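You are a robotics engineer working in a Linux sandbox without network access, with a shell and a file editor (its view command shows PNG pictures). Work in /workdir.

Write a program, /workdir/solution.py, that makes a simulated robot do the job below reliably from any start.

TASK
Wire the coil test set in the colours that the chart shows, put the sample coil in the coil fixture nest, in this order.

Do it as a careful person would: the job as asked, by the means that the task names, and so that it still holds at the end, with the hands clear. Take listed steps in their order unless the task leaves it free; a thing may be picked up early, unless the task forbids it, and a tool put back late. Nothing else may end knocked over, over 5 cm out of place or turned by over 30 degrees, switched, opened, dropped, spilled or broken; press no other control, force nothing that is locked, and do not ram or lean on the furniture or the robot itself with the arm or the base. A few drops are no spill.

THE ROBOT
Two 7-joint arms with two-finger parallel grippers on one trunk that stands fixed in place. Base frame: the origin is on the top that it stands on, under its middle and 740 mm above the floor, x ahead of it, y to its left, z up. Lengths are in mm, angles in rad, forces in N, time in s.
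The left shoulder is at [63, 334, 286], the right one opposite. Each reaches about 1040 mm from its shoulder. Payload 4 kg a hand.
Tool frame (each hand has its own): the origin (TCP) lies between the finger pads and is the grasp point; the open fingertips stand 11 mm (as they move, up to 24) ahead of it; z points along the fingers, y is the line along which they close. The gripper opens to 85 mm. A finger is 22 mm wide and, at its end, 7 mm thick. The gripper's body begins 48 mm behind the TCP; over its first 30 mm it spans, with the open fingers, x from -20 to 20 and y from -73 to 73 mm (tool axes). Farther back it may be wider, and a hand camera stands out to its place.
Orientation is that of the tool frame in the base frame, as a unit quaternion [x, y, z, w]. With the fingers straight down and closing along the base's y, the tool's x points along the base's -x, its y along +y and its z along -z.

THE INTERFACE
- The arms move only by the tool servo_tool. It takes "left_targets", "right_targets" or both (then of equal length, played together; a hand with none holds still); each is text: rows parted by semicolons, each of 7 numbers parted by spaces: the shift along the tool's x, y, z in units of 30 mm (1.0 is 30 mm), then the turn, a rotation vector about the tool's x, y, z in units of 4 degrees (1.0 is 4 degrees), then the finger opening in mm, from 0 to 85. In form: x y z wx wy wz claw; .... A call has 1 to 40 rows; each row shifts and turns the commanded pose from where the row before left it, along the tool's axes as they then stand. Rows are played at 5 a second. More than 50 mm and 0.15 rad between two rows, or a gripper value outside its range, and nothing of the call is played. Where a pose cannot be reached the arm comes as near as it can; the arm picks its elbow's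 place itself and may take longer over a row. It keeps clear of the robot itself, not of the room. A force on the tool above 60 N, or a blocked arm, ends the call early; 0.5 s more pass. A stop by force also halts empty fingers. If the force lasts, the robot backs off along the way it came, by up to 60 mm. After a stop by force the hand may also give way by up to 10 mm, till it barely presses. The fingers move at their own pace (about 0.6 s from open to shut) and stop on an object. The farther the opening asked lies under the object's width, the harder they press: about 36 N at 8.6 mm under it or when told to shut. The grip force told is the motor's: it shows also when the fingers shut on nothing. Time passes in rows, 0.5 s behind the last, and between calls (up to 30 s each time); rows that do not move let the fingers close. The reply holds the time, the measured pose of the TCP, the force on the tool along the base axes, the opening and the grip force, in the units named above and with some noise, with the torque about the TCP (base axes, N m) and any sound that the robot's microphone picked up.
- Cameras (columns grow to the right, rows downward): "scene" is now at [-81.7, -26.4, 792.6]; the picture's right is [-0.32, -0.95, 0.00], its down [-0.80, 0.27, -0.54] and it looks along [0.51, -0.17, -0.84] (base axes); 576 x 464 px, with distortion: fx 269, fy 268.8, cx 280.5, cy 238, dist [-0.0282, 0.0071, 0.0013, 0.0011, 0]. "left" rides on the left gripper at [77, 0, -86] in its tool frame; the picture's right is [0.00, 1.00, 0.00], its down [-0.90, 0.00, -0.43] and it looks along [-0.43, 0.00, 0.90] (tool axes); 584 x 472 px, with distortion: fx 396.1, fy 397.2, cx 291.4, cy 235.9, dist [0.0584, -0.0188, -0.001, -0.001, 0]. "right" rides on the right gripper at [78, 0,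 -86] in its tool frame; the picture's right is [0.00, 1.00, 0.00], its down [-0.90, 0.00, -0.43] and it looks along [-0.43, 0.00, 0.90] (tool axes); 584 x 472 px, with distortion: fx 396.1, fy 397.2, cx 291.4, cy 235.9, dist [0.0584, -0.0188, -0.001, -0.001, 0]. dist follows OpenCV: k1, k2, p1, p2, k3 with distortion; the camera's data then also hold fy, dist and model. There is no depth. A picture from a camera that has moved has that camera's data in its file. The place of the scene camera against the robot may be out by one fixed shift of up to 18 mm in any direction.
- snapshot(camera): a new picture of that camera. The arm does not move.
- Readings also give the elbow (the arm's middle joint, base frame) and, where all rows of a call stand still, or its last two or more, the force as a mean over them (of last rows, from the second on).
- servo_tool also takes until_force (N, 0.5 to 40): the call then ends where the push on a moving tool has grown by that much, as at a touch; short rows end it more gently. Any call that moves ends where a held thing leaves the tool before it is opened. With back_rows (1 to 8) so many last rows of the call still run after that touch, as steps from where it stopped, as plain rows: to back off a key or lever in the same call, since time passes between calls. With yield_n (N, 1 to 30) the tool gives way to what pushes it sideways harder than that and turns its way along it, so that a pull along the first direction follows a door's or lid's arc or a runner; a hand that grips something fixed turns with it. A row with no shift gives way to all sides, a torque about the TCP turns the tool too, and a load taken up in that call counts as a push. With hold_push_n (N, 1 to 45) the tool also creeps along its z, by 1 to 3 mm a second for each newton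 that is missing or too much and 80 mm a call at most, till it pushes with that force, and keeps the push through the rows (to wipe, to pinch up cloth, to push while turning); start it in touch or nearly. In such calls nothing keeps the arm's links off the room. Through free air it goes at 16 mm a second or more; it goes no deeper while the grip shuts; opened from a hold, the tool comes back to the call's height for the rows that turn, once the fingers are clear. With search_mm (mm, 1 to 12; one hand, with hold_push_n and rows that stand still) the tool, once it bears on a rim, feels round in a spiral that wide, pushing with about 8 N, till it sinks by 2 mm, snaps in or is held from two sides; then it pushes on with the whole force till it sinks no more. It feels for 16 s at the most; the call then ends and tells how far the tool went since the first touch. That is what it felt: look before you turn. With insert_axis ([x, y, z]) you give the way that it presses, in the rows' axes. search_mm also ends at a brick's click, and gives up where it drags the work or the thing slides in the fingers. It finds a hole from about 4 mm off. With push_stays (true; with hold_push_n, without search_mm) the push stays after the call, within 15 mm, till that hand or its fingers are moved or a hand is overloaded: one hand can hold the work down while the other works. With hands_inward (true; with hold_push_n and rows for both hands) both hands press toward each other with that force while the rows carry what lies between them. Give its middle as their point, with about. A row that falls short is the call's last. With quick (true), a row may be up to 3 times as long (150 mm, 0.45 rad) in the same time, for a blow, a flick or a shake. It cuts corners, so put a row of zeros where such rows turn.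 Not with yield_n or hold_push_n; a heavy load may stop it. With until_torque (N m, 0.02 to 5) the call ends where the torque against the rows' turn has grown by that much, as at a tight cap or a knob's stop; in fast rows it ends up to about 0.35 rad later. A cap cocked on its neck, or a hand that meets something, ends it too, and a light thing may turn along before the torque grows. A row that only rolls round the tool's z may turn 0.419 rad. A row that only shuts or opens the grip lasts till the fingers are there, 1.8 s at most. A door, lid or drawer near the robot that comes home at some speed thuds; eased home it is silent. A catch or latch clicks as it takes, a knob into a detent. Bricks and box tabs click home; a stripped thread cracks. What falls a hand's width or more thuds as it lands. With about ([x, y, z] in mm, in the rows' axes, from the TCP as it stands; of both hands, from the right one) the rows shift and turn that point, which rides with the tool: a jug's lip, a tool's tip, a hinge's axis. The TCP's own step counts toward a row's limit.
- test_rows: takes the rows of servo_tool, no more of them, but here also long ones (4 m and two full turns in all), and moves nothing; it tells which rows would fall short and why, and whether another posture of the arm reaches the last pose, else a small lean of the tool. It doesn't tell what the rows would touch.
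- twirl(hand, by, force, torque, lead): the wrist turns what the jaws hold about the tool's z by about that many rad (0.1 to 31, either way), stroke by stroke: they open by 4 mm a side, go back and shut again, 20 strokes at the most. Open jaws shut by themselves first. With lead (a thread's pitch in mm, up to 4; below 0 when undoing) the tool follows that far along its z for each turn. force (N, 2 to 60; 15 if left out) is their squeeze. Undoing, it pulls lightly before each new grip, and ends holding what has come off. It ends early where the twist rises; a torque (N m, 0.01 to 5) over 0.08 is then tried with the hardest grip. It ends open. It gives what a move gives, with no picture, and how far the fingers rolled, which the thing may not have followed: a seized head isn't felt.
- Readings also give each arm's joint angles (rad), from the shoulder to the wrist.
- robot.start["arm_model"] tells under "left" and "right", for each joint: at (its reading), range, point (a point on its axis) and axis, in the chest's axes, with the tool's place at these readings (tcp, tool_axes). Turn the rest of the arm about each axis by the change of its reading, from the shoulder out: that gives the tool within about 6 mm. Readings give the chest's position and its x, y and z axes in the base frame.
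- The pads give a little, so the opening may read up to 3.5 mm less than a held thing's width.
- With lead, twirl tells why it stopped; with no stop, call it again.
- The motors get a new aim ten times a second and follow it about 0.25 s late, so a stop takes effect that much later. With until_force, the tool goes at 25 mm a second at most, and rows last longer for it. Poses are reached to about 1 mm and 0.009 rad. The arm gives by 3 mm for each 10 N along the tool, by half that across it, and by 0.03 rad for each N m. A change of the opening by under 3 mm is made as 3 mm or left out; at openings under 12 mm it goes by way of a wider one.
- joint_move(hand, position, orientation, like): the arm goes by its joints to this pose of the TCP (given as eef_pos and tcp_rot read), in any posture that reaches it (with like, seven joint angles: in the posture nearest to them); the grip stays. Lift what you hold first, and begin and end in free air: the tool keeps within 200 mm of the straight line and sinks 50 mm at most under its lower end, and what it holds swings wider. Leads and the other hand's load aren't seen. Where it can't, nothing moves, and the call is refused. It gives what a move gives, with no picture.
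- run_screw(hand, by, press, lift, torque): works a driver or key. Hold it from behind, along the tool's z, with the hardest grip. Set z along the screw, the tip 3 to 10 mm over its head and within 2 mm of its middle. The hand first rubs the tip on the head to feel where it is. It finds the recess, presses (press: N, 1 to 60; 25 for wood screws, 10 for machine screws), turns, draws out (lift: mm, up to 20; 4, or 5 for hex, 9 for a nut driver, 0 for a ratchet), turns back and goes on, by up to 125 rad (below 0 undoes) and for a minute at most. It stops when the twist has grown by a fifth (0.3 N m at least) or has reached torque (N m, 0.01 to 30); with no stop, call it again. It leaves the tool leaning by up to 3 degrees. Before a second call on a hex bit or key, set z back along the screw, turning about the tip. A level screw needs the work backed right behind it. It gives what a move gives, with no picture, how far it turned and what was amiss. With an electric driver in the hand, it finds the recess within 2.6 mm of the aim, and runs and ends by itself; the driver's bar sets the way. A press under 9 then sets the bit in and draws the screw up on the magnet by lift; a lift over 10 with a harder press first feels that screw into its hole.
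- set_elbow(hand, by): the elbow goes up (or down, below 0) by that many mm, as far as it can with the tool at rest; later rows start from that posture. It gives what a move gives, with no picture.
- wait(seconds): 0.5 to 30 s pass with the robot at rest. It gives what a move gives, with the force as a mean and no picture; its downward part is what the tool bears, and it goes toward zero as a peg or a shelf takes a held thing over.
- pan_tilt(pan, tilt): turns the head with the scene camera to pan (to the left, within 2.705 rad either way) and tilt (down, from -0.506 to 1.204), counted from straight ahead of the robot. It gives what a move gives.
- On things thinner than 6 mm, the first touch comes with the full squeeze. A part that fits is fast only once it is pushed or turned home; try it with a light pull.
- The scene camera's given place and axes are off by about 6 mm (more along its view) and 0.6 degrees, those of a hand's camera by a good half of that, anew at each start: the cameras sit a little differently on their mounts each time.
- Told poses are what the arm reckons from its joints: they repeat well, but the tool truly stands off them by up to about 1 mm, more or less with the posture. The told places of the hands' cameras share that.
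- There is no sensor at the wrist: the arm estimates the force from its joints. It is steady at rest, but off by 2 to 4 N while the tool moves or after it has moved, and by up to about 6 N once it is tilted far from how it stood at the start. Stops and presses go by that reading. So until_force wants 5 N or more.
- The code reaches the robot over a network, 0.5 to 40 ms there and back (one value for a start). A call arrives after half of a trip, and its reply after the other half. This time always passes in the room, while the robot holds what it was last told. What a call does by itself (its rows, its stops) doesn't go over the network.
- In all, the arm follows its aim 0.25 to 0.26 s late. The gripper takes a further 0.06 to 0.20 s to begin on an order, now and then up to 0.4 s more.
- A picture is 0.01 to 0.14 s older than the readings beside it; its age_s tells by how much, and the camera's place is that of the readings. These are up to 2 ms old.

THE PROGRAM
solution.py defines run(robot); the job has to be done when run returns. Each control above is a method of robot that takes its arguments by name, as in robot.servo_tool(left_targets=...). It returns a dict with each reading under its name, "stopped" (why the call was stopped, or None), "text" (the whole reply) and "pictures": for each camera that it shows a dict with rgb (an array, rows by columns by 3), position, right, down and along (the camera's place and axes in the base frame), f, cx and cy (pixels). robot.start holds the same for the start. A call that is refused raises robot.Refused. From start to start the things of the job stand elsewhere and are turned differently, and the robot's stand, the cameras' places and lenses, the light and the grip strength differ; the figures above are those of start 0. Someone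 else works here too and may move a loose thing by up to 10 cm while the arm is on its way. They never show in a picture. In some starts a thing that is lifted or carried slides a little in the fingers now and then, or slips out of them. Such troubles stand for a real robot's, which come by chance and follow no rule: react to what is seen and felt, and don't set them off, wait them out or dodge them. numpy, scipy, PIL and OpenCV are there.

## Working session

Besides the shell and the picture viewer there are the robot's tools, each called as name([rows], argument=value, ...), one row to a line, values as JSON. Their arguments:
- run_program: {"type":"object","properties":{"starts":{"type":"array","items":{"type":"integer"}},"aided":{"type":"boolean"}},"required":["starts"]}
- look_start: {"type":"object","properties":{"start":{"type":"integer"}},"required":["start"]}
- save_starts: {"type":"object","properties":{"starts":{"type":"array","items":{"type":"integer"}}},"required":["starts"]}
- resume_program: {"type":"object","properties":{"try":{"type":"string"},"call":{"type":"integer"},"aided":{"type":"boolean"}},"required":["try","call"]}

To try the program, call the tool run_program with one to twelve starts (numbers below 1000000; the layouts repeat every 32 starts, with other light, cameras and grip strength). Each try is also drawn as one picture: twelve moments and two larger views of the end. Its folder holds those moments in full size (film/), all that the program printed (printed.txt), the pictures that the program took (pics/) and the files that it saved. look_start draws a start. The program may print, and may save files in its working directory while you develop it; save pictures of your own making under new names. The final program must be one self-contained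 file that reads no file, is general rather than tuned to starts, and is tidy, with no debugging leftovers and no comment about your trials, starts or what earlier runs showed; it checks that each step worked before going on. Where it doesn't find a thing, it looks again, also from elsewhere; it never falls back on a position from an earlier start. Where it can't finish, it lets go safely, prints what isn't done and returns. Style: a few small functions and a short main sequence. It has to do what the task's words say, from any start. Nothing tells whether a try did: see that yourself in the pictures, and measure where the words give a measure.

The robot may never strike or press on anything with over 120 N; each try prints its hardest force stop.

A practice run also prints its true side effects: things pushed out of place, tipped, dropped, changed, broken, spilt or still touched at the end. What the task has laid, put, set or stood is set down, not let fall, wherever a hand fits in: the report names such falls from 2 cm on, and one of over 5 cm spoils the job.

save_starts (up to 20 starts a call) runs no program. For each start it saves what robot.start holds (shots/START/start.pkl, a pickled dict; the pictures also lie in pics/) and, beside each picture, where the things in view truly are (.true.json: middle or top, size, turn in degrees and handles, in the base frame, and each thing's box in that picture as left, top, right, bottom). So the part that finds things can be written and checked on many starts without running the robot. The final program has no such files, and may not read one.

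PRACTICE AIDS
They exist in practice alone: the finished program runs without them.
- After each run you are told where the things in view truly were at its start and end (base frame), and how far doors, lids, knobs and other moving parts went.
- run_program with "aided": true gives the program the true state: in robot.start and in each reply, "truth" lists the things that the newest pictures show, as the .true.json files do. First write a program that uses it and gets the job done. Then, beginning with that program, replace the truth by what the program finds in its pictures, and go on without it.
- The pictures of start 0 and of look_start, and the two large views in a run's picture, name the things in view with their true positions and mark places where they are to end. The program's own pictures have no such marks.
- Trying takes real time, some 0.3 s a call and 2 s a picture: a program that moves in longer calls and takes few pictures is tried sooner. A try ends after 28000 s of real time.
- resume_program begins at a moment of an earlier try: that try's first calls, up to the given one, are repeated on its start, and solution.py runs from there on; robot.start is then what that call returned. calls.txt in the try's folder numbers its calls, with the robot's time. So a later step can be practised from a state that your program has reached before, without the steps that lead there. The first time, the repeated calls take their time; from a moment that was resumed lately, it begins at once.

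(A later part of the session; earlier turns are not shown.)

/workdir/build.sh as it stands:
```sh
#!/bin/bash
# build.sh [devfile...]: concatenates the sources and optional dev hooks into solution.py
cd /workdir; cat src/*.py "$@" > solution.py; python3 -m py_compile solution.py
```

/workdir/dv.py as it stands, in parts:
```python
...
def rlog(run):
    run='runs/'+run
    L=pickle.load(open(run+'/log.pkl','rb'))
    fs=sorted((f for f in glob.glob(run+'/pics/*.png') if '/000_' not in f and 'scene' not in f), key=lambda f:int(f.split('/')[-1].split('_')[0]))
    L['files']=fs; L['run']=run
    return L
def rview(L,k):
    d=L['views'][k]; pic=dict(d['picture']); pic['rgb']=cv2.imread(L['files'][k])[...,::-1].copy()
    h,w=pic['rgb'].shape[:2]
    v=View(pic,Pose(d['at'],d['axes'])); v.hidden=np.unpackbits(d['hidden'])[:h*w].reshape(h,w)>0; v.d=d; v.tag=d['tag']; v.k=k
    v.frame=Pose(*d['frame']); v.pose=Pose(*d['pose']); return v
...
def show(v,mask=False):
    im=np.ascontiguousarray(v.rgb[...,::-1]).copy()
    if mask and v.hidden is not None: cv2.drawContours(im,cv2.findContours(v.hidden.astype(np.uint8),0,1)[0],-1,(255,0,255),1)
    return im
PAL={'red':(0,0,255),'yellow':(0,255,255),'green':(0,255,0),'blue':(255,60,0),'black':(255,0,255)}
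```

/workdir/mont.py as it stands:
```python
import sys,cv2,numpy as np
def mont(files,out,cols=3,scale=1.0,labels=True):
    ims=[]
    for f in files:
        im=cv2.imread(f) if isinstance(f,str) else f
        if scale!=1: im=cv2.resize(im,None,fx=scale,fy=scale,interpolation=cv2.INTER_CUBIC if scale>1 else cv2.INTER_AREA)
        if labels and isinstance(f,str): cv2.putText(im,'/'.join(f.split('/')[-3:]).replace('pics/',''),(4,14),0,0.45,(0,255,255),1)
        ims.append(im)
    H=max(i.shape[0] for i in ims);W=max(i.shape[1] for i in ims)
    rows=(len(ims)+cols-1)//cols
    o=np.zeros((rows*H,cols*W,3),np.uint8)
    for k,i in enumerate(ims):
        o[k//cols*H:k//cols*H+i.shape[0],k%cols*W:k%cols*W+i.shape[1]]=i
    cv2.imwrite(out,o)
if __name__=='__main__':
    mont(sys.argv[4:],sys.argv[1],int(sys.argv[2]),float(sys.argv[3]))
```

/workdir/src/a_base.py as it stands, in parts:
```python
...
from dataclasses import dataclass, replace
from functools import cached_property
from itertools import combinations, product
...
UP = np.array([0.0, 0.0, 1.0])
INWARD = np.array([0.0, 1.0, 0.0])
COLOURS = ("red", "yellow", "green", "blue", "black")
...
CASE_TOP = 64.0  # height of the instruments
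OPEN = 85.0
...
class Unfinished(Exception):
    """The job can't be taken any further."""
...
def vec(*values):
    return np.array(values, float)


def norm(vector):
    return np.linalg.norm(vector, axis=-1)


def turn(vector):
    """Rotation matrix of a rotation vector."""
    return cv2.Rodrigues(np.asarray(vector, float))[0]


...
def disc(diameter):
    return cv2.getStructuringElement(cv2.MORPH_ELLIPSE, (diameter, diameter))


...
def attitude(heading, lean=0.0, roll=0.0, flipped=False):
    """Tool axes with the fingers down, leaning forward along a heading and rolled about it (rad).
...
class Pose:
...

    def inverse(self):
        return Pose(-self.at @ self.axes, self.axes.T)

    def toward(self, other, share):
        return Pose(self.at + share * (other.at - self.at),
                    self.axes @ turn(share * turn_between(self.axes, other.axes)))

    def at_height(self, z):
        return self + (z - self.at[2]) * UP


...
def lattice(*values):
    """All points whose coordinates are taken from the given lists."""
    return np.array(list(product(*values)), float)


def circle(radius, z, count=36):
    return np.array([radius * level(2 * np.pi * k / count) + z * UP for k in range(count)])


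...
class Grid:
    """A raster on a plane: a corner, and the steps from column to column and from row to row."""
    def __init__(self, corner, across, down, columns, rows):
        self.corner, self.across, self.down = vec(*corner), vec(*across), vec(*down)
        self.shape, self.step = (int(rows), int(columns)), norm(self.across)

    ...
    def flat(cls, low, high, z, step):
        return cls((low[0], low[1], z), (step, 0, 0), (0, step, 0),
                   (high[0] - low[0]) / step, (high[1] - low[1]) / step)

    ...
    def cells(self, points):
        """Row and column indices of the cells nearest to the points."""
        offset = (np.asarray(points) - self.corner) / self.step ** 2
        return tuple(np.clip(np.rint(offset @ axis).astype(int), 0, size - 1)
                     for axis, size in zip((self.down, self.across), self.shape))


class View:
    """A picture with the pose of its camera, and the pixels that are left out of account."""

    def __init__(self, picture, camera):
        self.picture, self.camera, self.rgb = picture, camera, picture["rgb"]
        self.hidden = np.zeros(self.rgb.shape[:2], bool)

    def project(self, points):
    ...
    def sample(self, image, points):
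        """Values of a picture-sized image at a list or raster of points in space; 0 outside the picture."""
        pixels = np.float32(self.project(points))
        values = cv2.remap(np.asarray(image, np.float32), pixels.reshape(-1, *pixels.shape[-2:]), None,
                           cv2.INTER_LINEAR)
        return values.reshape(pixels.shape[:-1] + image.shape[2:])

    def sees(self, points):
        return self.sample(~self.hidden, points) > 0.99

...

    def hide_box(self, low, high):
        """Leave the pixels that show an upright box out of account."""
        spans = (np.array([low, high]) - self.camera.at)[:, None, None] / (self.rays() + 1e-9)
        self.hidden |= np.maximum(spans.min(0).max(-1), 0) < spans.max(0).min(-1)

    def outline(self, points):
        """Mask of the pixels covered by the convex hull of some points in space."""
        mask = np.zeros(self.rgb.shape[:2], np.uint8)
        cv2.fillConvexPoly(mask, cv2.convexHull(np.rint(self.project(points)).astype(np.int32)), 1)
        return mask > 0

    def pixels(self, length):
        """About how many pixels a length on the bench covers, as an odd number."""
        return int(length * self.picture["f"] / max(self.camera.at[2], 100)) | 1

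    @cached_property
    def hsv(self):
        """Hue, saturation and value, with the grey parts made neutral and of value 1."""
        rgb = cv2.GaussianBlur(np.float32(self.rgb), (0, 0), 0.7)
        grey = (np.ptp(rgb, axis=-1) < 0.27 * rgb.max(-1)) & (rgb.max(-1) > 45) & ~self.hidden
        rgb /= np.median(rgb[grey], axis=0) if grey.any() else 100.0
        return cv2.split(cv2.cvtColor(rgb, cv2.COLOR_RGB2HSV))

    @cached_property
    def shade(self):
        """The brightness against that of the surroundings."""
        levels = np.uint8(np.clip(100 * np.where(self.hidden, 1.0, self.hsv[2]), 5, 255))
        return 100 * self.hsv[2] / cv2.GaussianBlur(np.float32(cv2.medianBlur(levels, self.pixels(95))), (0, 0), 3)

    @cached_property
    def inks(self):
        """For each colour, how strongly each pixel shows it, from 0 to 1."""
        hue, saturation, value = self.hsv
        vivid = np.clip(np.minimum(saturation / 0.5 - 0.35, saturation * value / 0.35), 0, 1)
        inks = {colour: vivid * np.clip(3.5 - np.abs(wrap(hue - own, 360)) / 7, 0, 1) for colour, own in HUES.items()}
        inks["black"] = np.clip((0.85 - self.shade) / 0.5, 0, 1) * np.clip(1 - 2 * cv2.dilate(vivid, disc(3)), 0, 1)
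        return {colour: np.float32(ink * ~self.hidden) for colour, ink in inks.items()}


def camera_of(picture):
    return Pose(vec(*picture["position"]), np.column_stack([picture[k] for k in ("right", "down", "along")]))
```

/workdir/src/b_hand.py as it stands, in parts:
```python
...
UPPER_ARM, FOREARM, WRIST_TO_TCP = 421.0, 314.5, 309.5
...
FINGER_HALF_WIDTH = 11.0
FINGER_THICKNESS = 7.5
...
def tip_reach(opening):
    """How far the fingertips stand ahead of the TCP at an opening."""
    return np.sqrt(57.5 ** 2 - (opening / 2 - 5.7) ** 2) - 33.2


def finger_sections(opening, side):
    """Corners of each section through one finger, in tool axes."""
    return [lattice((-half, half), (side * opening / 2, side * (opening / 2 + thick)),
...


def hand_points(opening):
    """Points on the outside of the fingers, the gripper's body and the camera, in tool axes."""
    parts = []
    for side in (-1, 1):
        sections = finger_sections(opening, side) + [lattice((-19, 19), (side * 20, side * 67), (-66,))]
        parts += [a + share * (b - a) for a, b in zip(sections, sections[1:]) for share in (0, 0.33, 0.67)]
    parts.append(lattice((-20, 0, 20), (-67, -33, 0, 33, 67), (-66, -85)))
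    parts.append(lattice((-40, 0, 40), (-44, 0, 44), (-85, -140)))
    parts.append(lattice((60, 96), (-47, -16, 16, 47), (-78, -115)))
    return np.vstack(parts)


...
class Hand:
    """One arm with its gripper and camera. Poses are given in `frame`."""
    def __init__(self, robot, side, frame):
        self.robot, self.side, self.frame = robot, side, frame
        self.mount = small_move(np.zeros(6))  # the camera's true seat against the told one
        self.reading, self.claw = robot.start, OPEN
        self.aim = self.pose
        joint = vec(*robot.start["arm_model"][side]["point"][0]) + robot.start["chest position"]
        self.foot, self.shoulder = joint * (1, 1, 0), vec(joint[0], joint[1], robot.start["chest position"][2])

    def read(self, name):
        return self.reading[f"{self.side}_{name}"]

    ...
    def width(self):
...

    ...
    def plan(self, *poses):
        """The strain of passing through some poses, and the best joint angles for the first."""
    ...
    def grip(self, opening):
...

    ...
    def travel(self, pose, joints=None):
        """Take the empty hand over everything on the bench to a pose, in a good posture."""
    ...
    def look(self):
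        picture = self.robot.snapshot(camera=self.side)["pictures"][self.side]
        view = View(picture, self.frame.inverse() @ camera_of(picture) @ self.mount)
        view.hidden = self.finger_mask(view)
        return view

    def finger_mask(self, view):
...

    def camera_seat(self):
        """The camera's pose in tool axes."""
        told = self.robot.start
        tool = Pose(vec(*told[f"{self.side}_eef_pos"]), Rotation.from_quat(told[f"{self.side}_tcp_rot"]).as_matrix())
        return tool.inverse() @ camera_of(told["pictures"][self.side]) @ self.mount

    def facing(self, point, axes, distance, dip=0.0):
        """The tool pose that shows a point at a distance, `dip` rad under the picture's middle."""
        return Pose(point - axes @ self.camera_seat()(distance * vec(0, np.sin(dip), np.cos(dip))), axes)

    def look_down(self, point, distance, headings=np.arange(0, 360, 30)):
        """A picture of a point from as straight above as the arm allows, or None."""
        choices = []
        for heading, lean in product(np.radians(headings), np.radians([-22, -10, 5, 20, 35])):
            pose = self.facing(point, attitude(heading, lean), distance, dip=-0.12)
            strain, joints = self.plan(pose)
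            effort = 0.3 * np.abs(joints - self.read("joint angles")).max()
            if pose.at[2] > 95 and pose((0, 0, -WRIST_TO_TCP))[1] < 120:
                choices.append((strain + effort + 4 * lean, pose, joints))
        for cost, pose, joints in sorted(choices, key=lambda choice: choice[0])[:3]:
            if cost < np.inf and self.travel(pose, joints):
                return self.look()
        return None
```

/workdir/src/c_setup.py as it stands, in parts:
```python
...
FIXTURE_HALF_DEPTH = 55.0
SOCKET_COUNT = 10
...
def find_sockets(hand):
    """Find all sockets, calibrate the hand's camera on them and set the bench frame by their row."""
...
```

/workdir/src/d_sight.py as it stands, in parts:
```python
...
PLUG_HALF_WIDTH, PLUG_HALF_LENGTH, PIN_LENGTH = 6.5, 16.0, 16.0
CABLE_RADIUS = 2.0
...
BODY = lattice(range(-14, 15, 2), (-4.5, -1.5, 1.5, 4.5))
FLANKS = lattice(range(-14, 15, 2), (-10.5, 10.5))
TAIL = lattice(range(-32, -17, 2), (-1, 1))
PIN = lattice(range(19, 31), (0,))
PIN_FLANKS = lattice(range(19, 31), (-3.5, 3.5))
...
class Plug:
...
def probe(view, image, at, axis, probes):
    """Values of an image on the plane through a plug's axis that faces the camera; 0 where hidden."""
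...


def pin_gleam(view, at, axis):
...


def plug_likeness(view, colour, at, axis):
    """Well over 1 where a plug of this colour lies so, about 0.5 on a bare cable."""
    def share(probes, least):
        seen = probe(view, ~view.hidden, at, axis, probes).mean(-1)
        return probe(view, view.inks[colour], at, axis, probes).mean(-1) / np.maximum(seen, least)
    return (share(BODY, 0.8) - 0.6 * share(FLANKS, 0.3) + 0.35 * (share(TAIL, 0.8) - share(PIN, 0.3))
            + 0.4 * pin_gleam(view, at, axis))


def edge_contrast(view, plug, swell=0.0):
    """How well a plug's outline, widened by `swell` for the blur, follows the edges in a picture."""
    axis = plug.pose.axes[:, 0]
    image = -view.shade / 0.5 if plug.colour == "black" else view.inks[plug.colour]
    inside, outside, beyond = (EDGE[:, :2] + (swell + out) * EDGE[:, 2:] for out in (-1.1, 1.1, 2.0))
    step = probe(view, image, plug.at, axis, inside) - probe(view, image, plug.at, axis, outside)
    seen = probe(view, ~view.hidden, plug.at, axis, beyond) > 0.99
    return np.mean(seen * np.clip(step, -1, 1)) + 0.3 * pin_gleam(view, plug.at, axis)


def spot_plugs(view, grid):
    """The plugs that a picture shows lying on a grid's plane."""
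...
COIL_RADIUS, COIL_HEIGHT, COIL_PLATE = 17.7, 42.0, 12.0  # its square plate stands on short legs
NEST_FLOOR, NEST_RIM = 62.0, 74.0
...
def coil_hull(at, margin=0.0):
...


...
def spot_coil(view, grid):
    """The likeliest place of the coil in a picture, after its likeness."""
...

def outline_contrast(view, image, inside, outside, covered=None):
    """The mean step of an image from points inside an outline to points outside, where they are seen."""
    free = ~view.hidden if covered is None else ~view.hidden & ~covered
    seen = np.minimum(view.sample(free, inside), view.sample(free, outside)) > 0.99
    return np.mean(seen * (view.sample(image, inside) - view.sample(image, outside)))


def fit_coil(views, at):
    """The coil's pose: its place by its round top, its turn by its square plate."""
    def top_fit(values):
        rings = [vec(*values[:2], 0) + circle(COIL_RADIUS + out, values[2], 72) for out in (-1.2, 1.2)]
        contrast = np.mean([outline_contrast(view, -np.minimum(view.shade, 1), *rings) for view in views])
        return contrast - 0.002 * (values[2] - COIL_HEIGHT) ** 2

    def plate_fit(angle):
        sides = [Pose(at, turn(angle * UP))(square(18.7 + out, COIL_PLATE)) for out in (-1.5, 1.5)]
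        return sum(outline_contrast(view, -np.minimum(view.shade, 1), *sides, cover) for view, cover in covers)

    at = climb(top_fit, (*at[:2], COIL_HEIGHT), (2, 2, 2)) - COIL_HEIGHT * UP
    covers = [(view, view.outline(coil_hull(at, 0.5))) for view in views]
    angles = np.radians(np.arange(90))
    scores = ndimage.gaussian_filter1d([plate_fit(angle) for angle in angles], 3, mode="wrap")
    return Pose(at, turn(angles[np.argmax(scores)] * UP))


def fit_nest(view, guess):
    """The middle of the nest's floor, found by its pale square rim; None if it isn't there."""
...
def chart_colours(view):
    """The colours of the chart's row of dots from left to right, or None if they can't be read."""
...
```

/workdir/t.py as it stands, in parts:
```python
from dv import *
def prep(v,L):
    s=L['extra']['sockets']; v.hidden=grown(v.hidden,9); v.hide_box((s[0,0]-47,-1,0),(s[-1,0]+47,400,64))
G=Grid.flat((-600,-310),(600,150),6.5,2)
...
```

```bash
cd /workdir; python3 - <<'E'
s=open('src/a_base.py').read()
s=s.replace('''    def __init__(self, picture, camera):
        self.picture, self.camera, self.rgb = picture, camera, picture["rgb"]
        self.hidden = np.zeros(self.rgb.shape[:2], bool)
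''','''    def __init__(self, picture, camera, hidden=None):
        self.picture, self.camera, self.rgb = picture, camera, picture["rgb"]
        self.hidden = np.zeros(self.rgb.shape[:2], bool) if hidden is None else hidden

    def without(self, mask):
        return View(self.picture, self.camera, self.hidden | mask)
''')
s=s.replace("return self.sample(~self.hidden, points) > 0.99","return self.sample(self.free, points) > 0.99")
s=s.replace('''    def hide_box(self, low, high):
        """Leave the pixels that show an upright box out of account."""''','''    def box(self, low, high):
        """Mask of the pixels that show an upright box."""''').replace("        self.hidden |= np.maximum(spans","        return np.maximum(spans")
a=s.index('    def pixels(self'); b=s.index('    @cached_property\n    def hsv')
s=s[:a]+'''    @cached_property
    def free(self):
        return np.float32(~self.hidden)

'''+s[b:]
s=s.replace('''        return 100 * self.hsv[2] / cv2.GaussianBlur(np.float32(cv2.medianBlur(levels, self.pixels(95))), (0, 0), 3)
''','''        window = int(24 * self.picture["f"] / max(self.camera.at[2], 100)) | 1  # 96 mm of the bench
        around = cv2.blur(np.float32(cv2.medianBlur(levels[::4, ::4].copy(), window)), (3, 3))
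        return 100 * self.hsv[2] / cv2.resize(around, levels.shape[::-1])
''')
s=s.replace('''        inks["black"] = np.clip((0.85 - self.shade) / 0.5, 0, 1) * np.clip(1 - 2 * cv2.dilate(vivid, disc(3)), 0, 1)
        return {colour: np.float32(ink * ~self.hidden) for colour, ink in inks.items()}''','''        inks["black"] = np.clip((0.85 - self.shade) / 0.5, 0, 1) * np.clip(1 - 2 * cv2.dilate(vivid, disc(3)), 0, 1)
        return {colour: ink * self.free for colour, ink in inks.items()}''')
open('src/a_base.py','w').write(s)
s=open('src/b_hand.py').read()
s=s.replace('''        view.hidden = self.finger_mask(view)
        return view
''','''        return view.without(self.finger_mask(view))
''')
open('src/b_hand.py','w').write(s)
s=open('src/d_sight.py').read()
s=s.replace("probe(view, ~view.hidden,","probe(view, view.free,")
s=s.replace('''    image = -view.shade / 0.5 if plug.colour == "black" else view.inks[plug.colour]
''','''    image, gain = (view.shade, -2.0) if plug.colour == "black" else (view.inks[plug.colour], 1.0)
''').replace("np.clip(step, -1, 1)","np.clip(gain * step, -1, 1)")
a=s.index('def outline_contrast'); b=s.index('def fit_coil')
s=s[:a]+'''def darkening(view, inside, outside):
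    """How much darker the points inside an outline are than those outside, where both are seen."""
    inner, outer = (np.minimum(view.sample(view.shade, points), 1) for points in (inside, outside))
    return np.mean((view.sees(inside) & view.sees(outside)) * (outer - inner))


'''+s[b:]
s=s.replace('''        contrast = np.mean([outline_contrast(view, -np.minimum(view.shade, 1), *rings) for view in views])
        return contrast - 0.002''','''        return np.mean([darkening(view, *rings) for view in views]) - 0.002''')
s=s.replace("sum(outline_contrast(view, -np.minimum(view.shade, 1), *sides, cover) for view, cover in covers)","sum(darkening(view, *sides) for view in around)")
s=s.replace("covers = [(view, view.outline(coil_hull(at, 0.5))) for view in views]","around = [view.without(view.outline(coil_hull(at, 0.5))) for view in views]")
open('src/d_sight.py','w').write(s)
s=open('dv.py').read()
s=s.replace("v=View(pic,Pose(d['at'],d['axes'])); v.hidden=np.unpackbits(d['hidden'])[:h*w].reshape(h,w)>0;","v=View(pic,Pose(d['at'],d['axes']),np.unpackbits(d['hidden'])[:h*w].reshape(h,w)>0);")
open('dv.py','w').write(s)
s=open('t.py').read()
s=s.replace("v.hide_box(","v.hidden|=v.box(")
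open('t.py','w').write(s)
E
./build.sh; python3 t.py
```

```text
2 coil [-7.4 -1.5  3.1] -0.0 sockets [154.5 -99.6  30.4 460.7 -99.7  30.4 744.6 -99.8  30.4]
     black [-225.   -99.3    7. ] tilt 51 [-0.1  0.6  1.1] [0.4 4.3] 0.65
     black [301.  -67.3   7. ] tilt 1 [-1.1 -0.2 -0.4] [-0.6  2.5] 0.63
     green [-259.   -22.4    7. ] tilt 51 [-1.  -0.4  0.8] [0.6 4. ] 0.99
     green [268.  -34.1   7. ] tilt 15 [-0.1  0.   0.6] [-0.7  2.8] 0.95
8 coil [ 1.6 -0.3  0.3] -0.0 sockets [ 155.7 -100.1   29.7  462.  -100.1   29.7  746.  -100.2   29.7]
     black [-407.   -62.4    7. ] tilt 65 [-0.5  0.1 -0.2] [0.9 4.9] 0.76
     black [ 105.  -173.7    7. ] tilt 15 [-0.  -0.4  0.8] [-0.6  1.4] 0.71
     green [-310.  -175.8    7. ] tilt 65 [-0.9 -0.  -0.5] [1.1 4.4] 0.86
     green [ 207.1 -130.     7. ] tilt 16 [ 0.1 -0.2  0.6] [-0.5  2.2] 0.92
9 coil [-1.   3.9 -1.1] 1.2 sockets [ 153.3 -100.    30.9  459.3  -99.    30.9  743.6  -98.    30.9]
     black [ 95.8 -55.9   7. ] tilt 15 [-1.8  0.3  0.5] [-0.3  0.6] 0.69
     green [-308.5 -137.3    7. ] tilt 65 [-0.8 -0.3  1.8] [1.4 5.5] 0.84
     green [ 219.5 -138.     7. ] tilt 16 [-1.6  1.4 -0.4] [-0.6  2.1] 0.91
12 coil [1.1 0.2 0.9] 0.0 sockets [ 155.4 -100.1   30.4  461.4 -100.    30.4  745.6  -99.9   30.4]
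     black [-317.4 -212.6    7. ] tilt 65 [-0.9  0.  -0.3] [0.  6.6] 0.82
     black [ 175.3 -194.7    7. ] tilt 35 [ 1.1 -0.1 -0.1] [0.4 3.5] 0.71
     green [-243.   -26.1    7. ] tilt 35 [-0.2  0.1  0.6] [0.8 3.3] 1.03/workdir/t.py:16: RuntimeWarning: invalid value encountered in arccos
  q=fit_plug([a,b],Plug(col,at+(1,1,0),h+.05)); print('    ',col,at,'tilt',round(np.degrees(np.arccos(-b.camera.axes[2,2]))),q.at-at,np.degrees([wrap(q.heading-h),q.rise]),round(q.score,2))
Traceback (most recent call last):
  File "/workdir/t.py", line 16, in <module>
    q=fit_plug([a,b],Plug(col,at+(1,1,0),h+.05)); print('    ',col,at,'tilt',round(np.degrees(np.arccos(-b.camera.axes[2,2]))),q.at-at,np.degrees([wrap(q.heading-h),q.rise]),round(q.score,2))
                                                                             ~~~~~^^^^^^^^^^^^^^^^^^^^^^^^^^^^^^^^^^^^^^^^^^^^
ValueError: cannot convert float NaN to integer
```

```bash
cd /workdir; python3 - <<'E'
s=open('src/b_hand.py').read()
a=s.index('    def look_down')
s=s[:a]+'''    def look_from(self, eye, point, headings=range(0, 360, 30)):
        """A picture of a point from a place, or from as near to that place as the arm gets; or None."""
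        choices, seat, sight = [], self.camera_seat(), (point - eye) / norm(point - eye)
        for heading, lean in product(np.radians(headings), np.radians(range(-70, 41, 11))):
            axes = attitude(heading, lean)
            ahead = axes @ seat.axes @ vec(0, -0.12, 0.99)
            off = np.arccos(np.clip(ahead @ sight, -1, 1))
            line = sight if off < 0.3 else ahead + 0.3 / off * (sight - ahead)
            pose = Pose(point - norm(point - eye) * line / norm(line) - axes @ seat.at, axes)
            strain, joints = self.plan(pose)
            if pose(hand_points(self.claw))[:, 2].min() > 80 and pose((0, 0, -WRIST_TO_TCP))[1] < 130:
                effort = 0.4 * np.abs(joints - self.read("joint angles")).max()
                choices.append((strain + effort + off + 6 * max(off - 0.3, 0), pose, joints))
        for cost, pose, joints in sorted(choices, key=lambda choice: choice[0])[:3]:
            if cost < np.inf and self.travel(pose, joints):
                return self.look()
        return None
'''
s=s.replace("def hand_points(opening):","@cache\ndef hand_points(opening):")
s=s.replace("parts.append(lattice((60, 96), (-47, -16, 16, 47), (-78, -115)))","parts.append(lattice((60, 96), (-22, 0, 22), (-78, -115)))")
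s=s.replace('''        self.reading, self.claw = robot.start, OPEN
        self.aim = self.pose
''','''        self.reading, self.claw = robot.start, OPEN
        self.aim = self.pose
        self.told_seat = (frame @ self.pose).inverse() @ camera_of(robot.start["pictures"][side])
''')
a=s.index('    def camera_seat'); b=s.index('    def facing')
s=s[:a]+'''    def camera_seat(self):
        """The camera's pose in tool axes."""
        return self.told_seat @ self.mount

'''+s[b:]
open('src/b_hand.py','w').write(s)
s=open('src/a_base.py').read()
s=s.replace("from functools import cached_property","from functools import cache, cached_property")
open('src/a_base.py','w').write(s)
E
cat > src/e_survey.py <<'E'


# ---------------------------------------------------------------- what is on the bench

BENCH = Grid.flat((-640, -340), (640, 200), 4.0, 1.0)
LYING = Grid.flat((-620, -310), (620, 130), PLUG_HALF_WIDTH, 2.0)
ARM_FOOT_RADIUS, POLE_RADIUS = 52.0, 70.0


@dataclass
class TestSet:
    sockets: np.ndarray
    colours: list  # what the chart asks for at each socket
    nest: np.ndarray
    posts: list  # the places and radii of the robot's own parts that stand on the bench

    @property
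    def cases(self):
        """Two corners of the box round the row of instruments."""
        return vec(self.sockets[0, 0] - 47, -0.5, 0), vec(self.sockets[-1, 0] + 47, 400, CASE_TOP)

    def seat(self, socket, gap=0.0):
        """A plug in a socket, or so far out of it."""
        return Plug(self.colours[socket], self.sockets[socket] - (PLUG_HALF_LENGTH + gap) * INWARD, np.pi / 2)


@dataclass
class Sight:
    loose: list  # plugs that lie on the bench
    plugged: dict  # socket: the plug that sits in it
    coil: np.ndarray
    cables: dict  # colour: mask on BENCH

    @property
    def plugs(self):
        return self.loose + list(self.plugged.values())


def study_test_set(hand):
    """Find the sockets and the nest, and read the chart."""
    sockets = find_sockets(hand)
    colours, nest, middle = None, None, vec(sockets[4:8, 0].mean(), FIXTURE_HALF_DEPTH, NEST_FLOOR)
    for x, y, z, lean in ((-50, -90, 220, 65), (-30, -130, 220, 65), (-70, -50, 240, 65), (0, -90, 260, 55)):
        if colours is None and hand.travel(Pose(vec(x, y, z), attitude(np.pi / 2, np.radians(lean)))):
            colours = chart_colours(hand.look())
    for height in (190, 240, 300):
        view = hand.look_from(middle + height * UP, middle, (60, 90, 120)) if nest is None else None
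        nest = nest if view is None else fit_nest(view, middle)
    if colours is None or nest is None:
        raise Unfinished("the chart wasn't read" if colours is None else "the nest wasn't found")
    foot, pole = hand.frame.inverse()([hand.foot, np.zeros(3)])
    return TestSet(sockets, colours, nest, [(foot, ARM_FOOT_RADIUS), (pole, POLE_RADIUS)])


def plug_hull(plug, margin=0.0):
    half = PLUG_HALF_WIDTH + margin
    return plug.pose(lattice((-PLUG_HALF_LENGTH - margin, PLUG_HALF_LENGTH + margin), (-half, half), (-half, half)))


def spot_plugged(views, test_set):
    """The plugs that sit in sockets, fully or in part."""
    plugged, gaps = {}, np.arange(-2.0, 15.0)
    for socket, colour in enumerate(test_set.colours):
        places = np.array([test_set.seat(socket, gap).at for gap in gaps])
        clear = [view for view in views if view.sees(places[[2, 2, -1]] - np.outer((0, 12, 20), INWARD)).all()]
        if clear:
            scores = np.mean([plug_likeness(view, colour, places, INWARD, seated=True) for view in clear], axis=0)
            if scores.max() > 0.85:
                plugged[socket] = replace(test_set.seat(socket, gaps[np.argmax(scores)]), score=scores.max())
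    return plugged


def cable_masks(views):
    """Where the leads of each colour lie, without the wide green of the floor."""
    cables, points = {}, BENCH.points()
    for colour in COLOURS:
        inks = [view.sample(view.inks[colour], points) for view in views]
        cables[colour] = np.any([(ink > 0.6) & (cv2.blur(ink, (35, 35)) < 0.45) for ink in inks], axis=0)
    return cables


def make_out(views, test_set):
    """What some pictures from above show."""
    views = [view.without(view.box(*test_set.cases)) for view in views]
    likeness, coil = max((spot_coil(view, LYING) for view in views), key=lambda pair: pair[0])
    coil = coil if likeness > 0.55 else None
    if coil is not None:
        views = [view.without(view.outline(coil_hull(coil, 8))) for view in views]
    plugged, loose = spot_plugged(views, test_set), []
    views = [view.without(np.any([view.hidden] + [view.outline(plug_hull(plug, 2)) for plug in plugged.values()], 0))
             for view in views]
    for plug in sorted((plug for view in views for plug in spot_plugs(view, LYING)), key=lambda plug: -plug.score):
        same = [other for other in loose + list(plugged.values()) if other.colour == plug.colour]
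        apart = all(norm(plug.at - post) > radius for post, radius in test_set.posts)
        if apart and len(same) < 2 and all(norm(plug.at - other.at) > 20 for other in same):
            loose.append(plug)
    return Sight(loose, plugged, coil, cable_masks(views))


def survey(hand, test_set):
    """Look the bench over from above, and again from elsewhere while something is missing."""
    stops = [(-330, -130), (-40, -130), (280, -130)]
    stops = stops if hand.aim.at[0] < 0 else stops[::-1]
    stops += [(430, -40), (-470, -40), (130, -60), (-190, -60), (150, -240), (-200, -240), (450, -220), (-480, -220)]
    views = []
    hand.grip(OPEN)
    for count, (x, y) in enumerate(stops, 1):
        views.append(hand.look_from(vec(x, y, 420), vec(x, y, 0), (75, 90, 105) if count <= 3 else range(0, 360, 30)))
        if count in (3, 5, 7, len(stops)) and any(views):
            sight = make_out([view for view in views if view], test_set)
            if len(sight.plugs) == SOCKET_COUNT and sight.coil is not None:
                break
    if not any(views):
        raise Unfinished("the bench couldn't be looked over")
    return sight


def look_closely(hand, point, across, distance=200.0):
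    """Pictures of a point from above, from either side of it."""
    views = [hand.look_from(point + distance * UP + side * across, point) for side in (0.27 * distance, -0.27 * distance)]
    return [view for view in views if view]


class Relief:
    """The heights of what is on the bench, apart from a plug that is to be taken."""

    def __init__(self, test_set, sight, target=None):
        self.heights = np.zeros(BENCH.shape, np.float32)
        self.add_cables(sight, target)
        for plug in sight.plugs:
            if plug is not target:
                self.add(plug_hull(plug, 1.0), plug.at[2] + PLUG_HALF_WIDTH)
                self.add(plug.pose(lattice((-28, 33), (-3, 3), (0,))), plug.at[2] + 3)
        low, high = test_set.cases
        self.add(lattice((low[0] - 2, high[0] + 2), (low[1] - 2, high[1]), (0,)), CASE_TOP + 2)
        if sight.coil is not None:
            self.add(sight.coil + circle(COIL_RADIUS + 12, 0), COIL_HEIGHT + 5)
        for post, radius in test_set.posts:
            self.add(post + circle(radius + 8, 0), 400.0)

    @staticmethod
    def patch(points):
        mask = np.zeros(BENCH.shape, np.uint8)
        return cv2.fillConvexPoly(mask, cv2.convexHull(np.int32(BENCH.cells(points)[::-1]).T.copy()), 1) > 0

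    def add(self, points, height):
        mask = self.patch(points)
        self.heights[mask] = np.maximum(self.heights[mask], height)

    def add_cables(self, sight, target):
        for colour, mask in sight.cables.items():
            shadows = np.zeros(BENCH.shape, bool)
            for plug in sight.loose:
                if plug.colour == colour:
                    mask = mask & ~self.patch(plug_hull(plug, 9.0 if colour == "black" else 5.0))
                elif colour == "black":
                    shadows |= self.patch(plug_hull(plug, 9.0))
            mask = ndimage.binary_propagation(mask & ~shadows, mask=mask)
            self.heights[mask] = np.maximum(self.heights[mask], 2 * CABLE_RADIUS)
            if target and mask[BENCH.cells(target.pose(lattice(range(-14, 15), (-1, 0, 1), (0,))))].sum() > 5:
                self.heights[mask & self.patch(plug_hull(target, 15.0))] = target.at[2] + PLUG_HALF_WIDTH

    def room(self, points):
        """How far the points can sink before one of them touches something."""
        return np.min(points[..., 2] - self.heights[BENCH.cells(points)], axis=-1)
E
cat > src/f_plan.py <<'E'


# ---------------------------------------------------------------- choosing grasps

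CARRY_Z = 70.0  # a plug is carried at this height
PLUG_SIDE = lattice(range(-13, 14, 2), (0,), (-3, -1.5, 0, 1.5, 3))


@dataclass
class Grasp:
    cost: float
    tool: Pose = None
    opening: float = None
    held: Pose = None  # the plug in tool axes, once the fingers are shut


@cache
def sweep_points(opening, width):
    """Points on the hand, close together where the fingertips sweep as they shut on a width."""
    reach, across = tip_reach(width), np.arange(width / 2 + 2.5, opening / 2 + FINGER_THICKNESS + 1.6, 1.5)
    tips = lattice(np.arange(-12, 13, 3), np.r_[across, -across], (reach,))
    edges = lattice((-12, 12), np.r_[across, -across], (reach - 4, reach - 8, reach - 13))
    return np.vstack([tips, edges, hand_points(opening)])


def as_held(tool, plug):
    """A plug's pose in tool axes once the fingers have shut on it."""
    local = tool.inverse() @ plug.pose
    axis = local.axes[:, 0] * (1, 0, 1) / norm(local.axes[:, 0] * (1, 0, 1))
    across = vec(0, np.sign(local.axes[1, 1]), 0)
    return Pose(local.at * (1, 0, 1), np.column_stack([axis, across, np.cross(axis, across)]))


def tool_at(plug, held, roll=0.0):
    """The tool pose that puts the held plug so, rolled about its pin."""
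    return plug.pose @ Pose(np.zeros(3), turn((roll, 0, 0))) @ held.inverse()


def carry_path(start, goal):
    """Tool poses that lead from the bench up, across and down to a goal in front of the sockets."""
    first, last = (pose.at_height(CARRY_Z + 18) for pose in (start, goal - 45 * INWARD))
    return [first] + [first.toward(last, share) for share in (0.25, 0.5, 0.75, 1.0)] + [goal - 15 * INWARD, goal]


def plan_insertion(hand, relief, seat, held, start):
    """The cost and the tool pose of the best way to seat a plug that is held at `start`."""
    best = np.inf, None
    for roll in np.radians([0, 12, -12, 24, -24, 36, -36]):
        tool = tool_at(seat, held, roll)
        if 1.5 * abs(roll) < best[0] and relief.room(tool(hand_points(24.0))) > 1:
            cost = 1.5 * abs(roll) + hand.plan(start, *carry_path(start, tool - 20 * INWARD), tool)[0]
            best = (cost, tool) if cost < best[0] else best
    return best


def fit_fingers(relief, plug, axes, skew):
    """The best place for the fingers on a plug with the tool's axes given."""
    best, reach = Grasp(np.inf), tip_reach(2 * PLUG_HALF_WIDTH)
    least = 2 * PLUG_HALF_WIDTH / np.cos(skew) + 2 * FINGER_HALF_WIDTH * np.tan(abs(skew))
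    for (spare, narrow), along in product(((13, 0.0), (7, 0.3), (4, 1.0)), (-4, -8, 0, -12, 4, 8)):
        opening = float(round(least + spare))
        pad = Pose(plug.pose((along, 0, 0)), axes) @ Pose(vec(0, 0, 5 - reach), np.eye(3))
        rise = max(1.2 - relief.room(pad(sweep_points(opening, 2 * PLUG_HALF_WIDTH))), -1.0)
        tool = pad + rise * UP
        sides = [tool.inverse()(plug.pose(PLUG_SIDE + (0, side * PLUG_HALF_WIDTH, 0))) for side in (-1, 1)]
        cover = min(np.mean((np.abs(side[:, 0]) < FINGER_HALF_WIDTH) & (side[:, 2] < reach)) for side in sides)
        cost = narrow + 0.03 * abs(along + 4) + 12 * max(0.55 - cover, 0) ** 2 / 0.55
        if cover > 0.2 and cost < best.cost:
            best = Grasp(cost, tool, opening, as_held(tool, plug))
    return best


def attitudes():
    """Ways to hold the hand to a plug, the plainest first: cost, lean, roll, skew and flip."""
    ways = [(0.012 * abs(lean - 10) + 0.06 * abs(roll) + 0.05 * abs(skew), *np.radians([lean, roll, skew]), flipped)
            for lean, roll, skew, flipped in product((0, 10, 20, 30, 40, 50), (0, 12, -12), (0, 18, -18, 35, -35), (0, 1))]
    return sorted(ways)


def plan_grasp(hand, relief, plug, seat=None):
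    """The best grasp on a plug; with a seat given, one that also leads there."""
    best = Grasp(np.inf)
    for prior, lean, roll, skew, flipped in attitudes():
        axes = attitude(plug.heading + skew, lean, roll, flipped)
        if prior >= best.cost or hand.plan(Pose(plug.at - 18 * axes[:, 2], axes))[0] + prior >= best.cost:
            continue
        grasp = fit_fingers(relief, plug, axes, skew)
        if grasp.cost + prior < best.cost:
            onward = (plan_insertion(hand, relief, seat, grasp.held, grasp.tool)[0] if seat
                      else hand.plan(grasp.tool, grasp.tool + 80 * UP)[0])
            grasp.cost += prior + onward
            best = grasp if grasp.cost < best.cost else best
    return best
E
python3 - <<'E'
s=open('/workdir/src/a_base.py').read()
s=s.replace('''    def inverse(self):''','''    def __sub__(self, shift):
        return self + -shift

    def inverse(self):''')
open('/workdir/src/a_base.py','w').write(s)
s=open('/workdir/src/d_sight.py').read()
a=s.index('def plug_likeness'); b=s.index('def edge_contrast')
s=s[:a]+'''def plug_likeness(view, colour, at, axis, seated=False):
    """Well over 1 where a plug of this colour lies so, about 0.5 on a bare cable."""
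    def share(probes, least):
        seen = probe(view, view.free, at, axis, probes).mean(-1)
        return probe(view, view.inks[colour], at, axis, probes).mean(-1) / np.maximum(seen, least)
    if seated:
        return share(BODY, 0.4) - 0.6 * share(FLANKS, 0.3) + 0.35 * (share(TAIL, 0.8) - share(SHOULDERS, 0.3))
    return (share(BODY, 0.8) - 0.6 * share(FLANKS, 0.3) + 0.35 * (share(TAIL, 0.8) - share(PIN, 0.3))
            + 0.4 * pin_gleam(view, at, axis))


'''+s[b:]
s=s.replace("PIN = lattice","SHOULDERS = lattice(range(-24, -17), (-6, 6))\nPIN = lattice",1)
open('/workdir/src/d_sight.py','w').write(s)
E
./build.sh; cat > t.py <<'E'
from dv import *
class R: 
    def __init__(s,L): s.start=L['start']
def mk(L):
    v=rview(L,len(L['views'])-1); side=v.d['side']; h=Hand(R(L),side,v.frame); so=L['extra']['sockets']
    foot,pole=h.frame.inverse()([h.foot,np.zeros(3)])
    return h,TestSet(so,['black','red','red','yellow','black','yellow','green','blue','green','blue'],vec(so[4:8,0].mean(),54.5,62),[(foot,ARM_FOOT_RADIUS),(pole,POLE_RADIUS)])
if __name__=='__main__':
  ims=[]
  for s in (2,8,9,12,17,25):
    L=rlog(f'010_start{s}'); h,T=mk(L); t0=time.time()
    S=make_out(views(L,'survey'),T); print(s,len(S.loose),len(S.plugged),S.coil,round(time.time()-t0,1)); t0=time.time()
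    im=cv2.applyColorMap(np.uint8(np.sqrt(np.clip(Relief(T,S).heights/66,0,1))*255),cv2.COLORMAP_BONE)
    out=[]
    for p in S.loose:
        other=[q for q in S.loose if q.colour==p.colour and q is not p]
        ks=[k for k in range(10) if T.colours[k]==p.colour]; k=ks[0] if not other or p.at[0]<other[0].at[0] else ks[1]
        g=plan_grasp(h,Relief(T,S,p),p,T.seat(k)); out.append('%s%d:%.1f'%(p.colour[:3],k,g.cost))
        if g.tool:
            for sd in (-1,1): cv2.polylines(im,[np.int32(BENCH.cells(g.tool(finger_sections(g.opening,sd)[0][[0,1,3,2]]))[::-1]).T.copy()],True,PAL[p.colour],1)
        else: cv2.circle(im,tuple(int(x) for x in BENCH.cells(p.at)[::-1]),22,PAL[p.colour],2)
    print('   ',' '.join(out),round(time.time()-t0,1)); ims.append(im[400:20:-1,140:1100])
  mont(ims,'v/a.png',2,1)
E
python3 t.py
```

```text
2 10 0 [490.  27.   0.] 2.4
    blu9:0.1 gre6:inf blu7:1.2 yel3:0.4 yel5:0.0 red1:inf red2:0.3 gre8:3.5 bla0:2.6 bla4:0.0 2.1
8 10 0 [ 310. -126.    0.] 2.5
    yel3:1.9 blu7:inf yel5:0.4 blu9:1.5 red1:2.1 gre8:0.0 red2:0.3 gre6:1.0 bla0:2.8 bla4:0.0 1.8
9 10 0 [356.  56.   0.] 2.5
    yel3:0.8 blu7:inf red1:1.4 yel5:0.0 gre6:1.8 blu9:1.5 red2:0.5 gre8:0.0 bla4:0.4 bla0:3.6 1.7
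12 10 0 [ 296. -200.    0.] 1.3
    yel3:1.9 yel5:0.1 gre6:inf blu7:0.1 red2:1.5 bla0:2.8 red1:1.0 blu9:0.1 gre8:1.4 bla4:0.0 1.9
17 10 0 [326. -18.   0.] 2.0
    yel3:inf blu7:0.3 red2:0.3 gre6:1.5 blu9:0.0 yel5:0.0 red1:1.2 gre8:inf bla4:0.0 bla0:1.7 1.9
25 10 0 [ 281. -175.    0.] 2.2
    red1:0.6 yel5:1.1 yel3:0.2 blu9:0.6 blu7:1.7 red2:2.7 gre6:0.0 gre8:0.6 bla4:0.2 bla0:0.6 1.2
```

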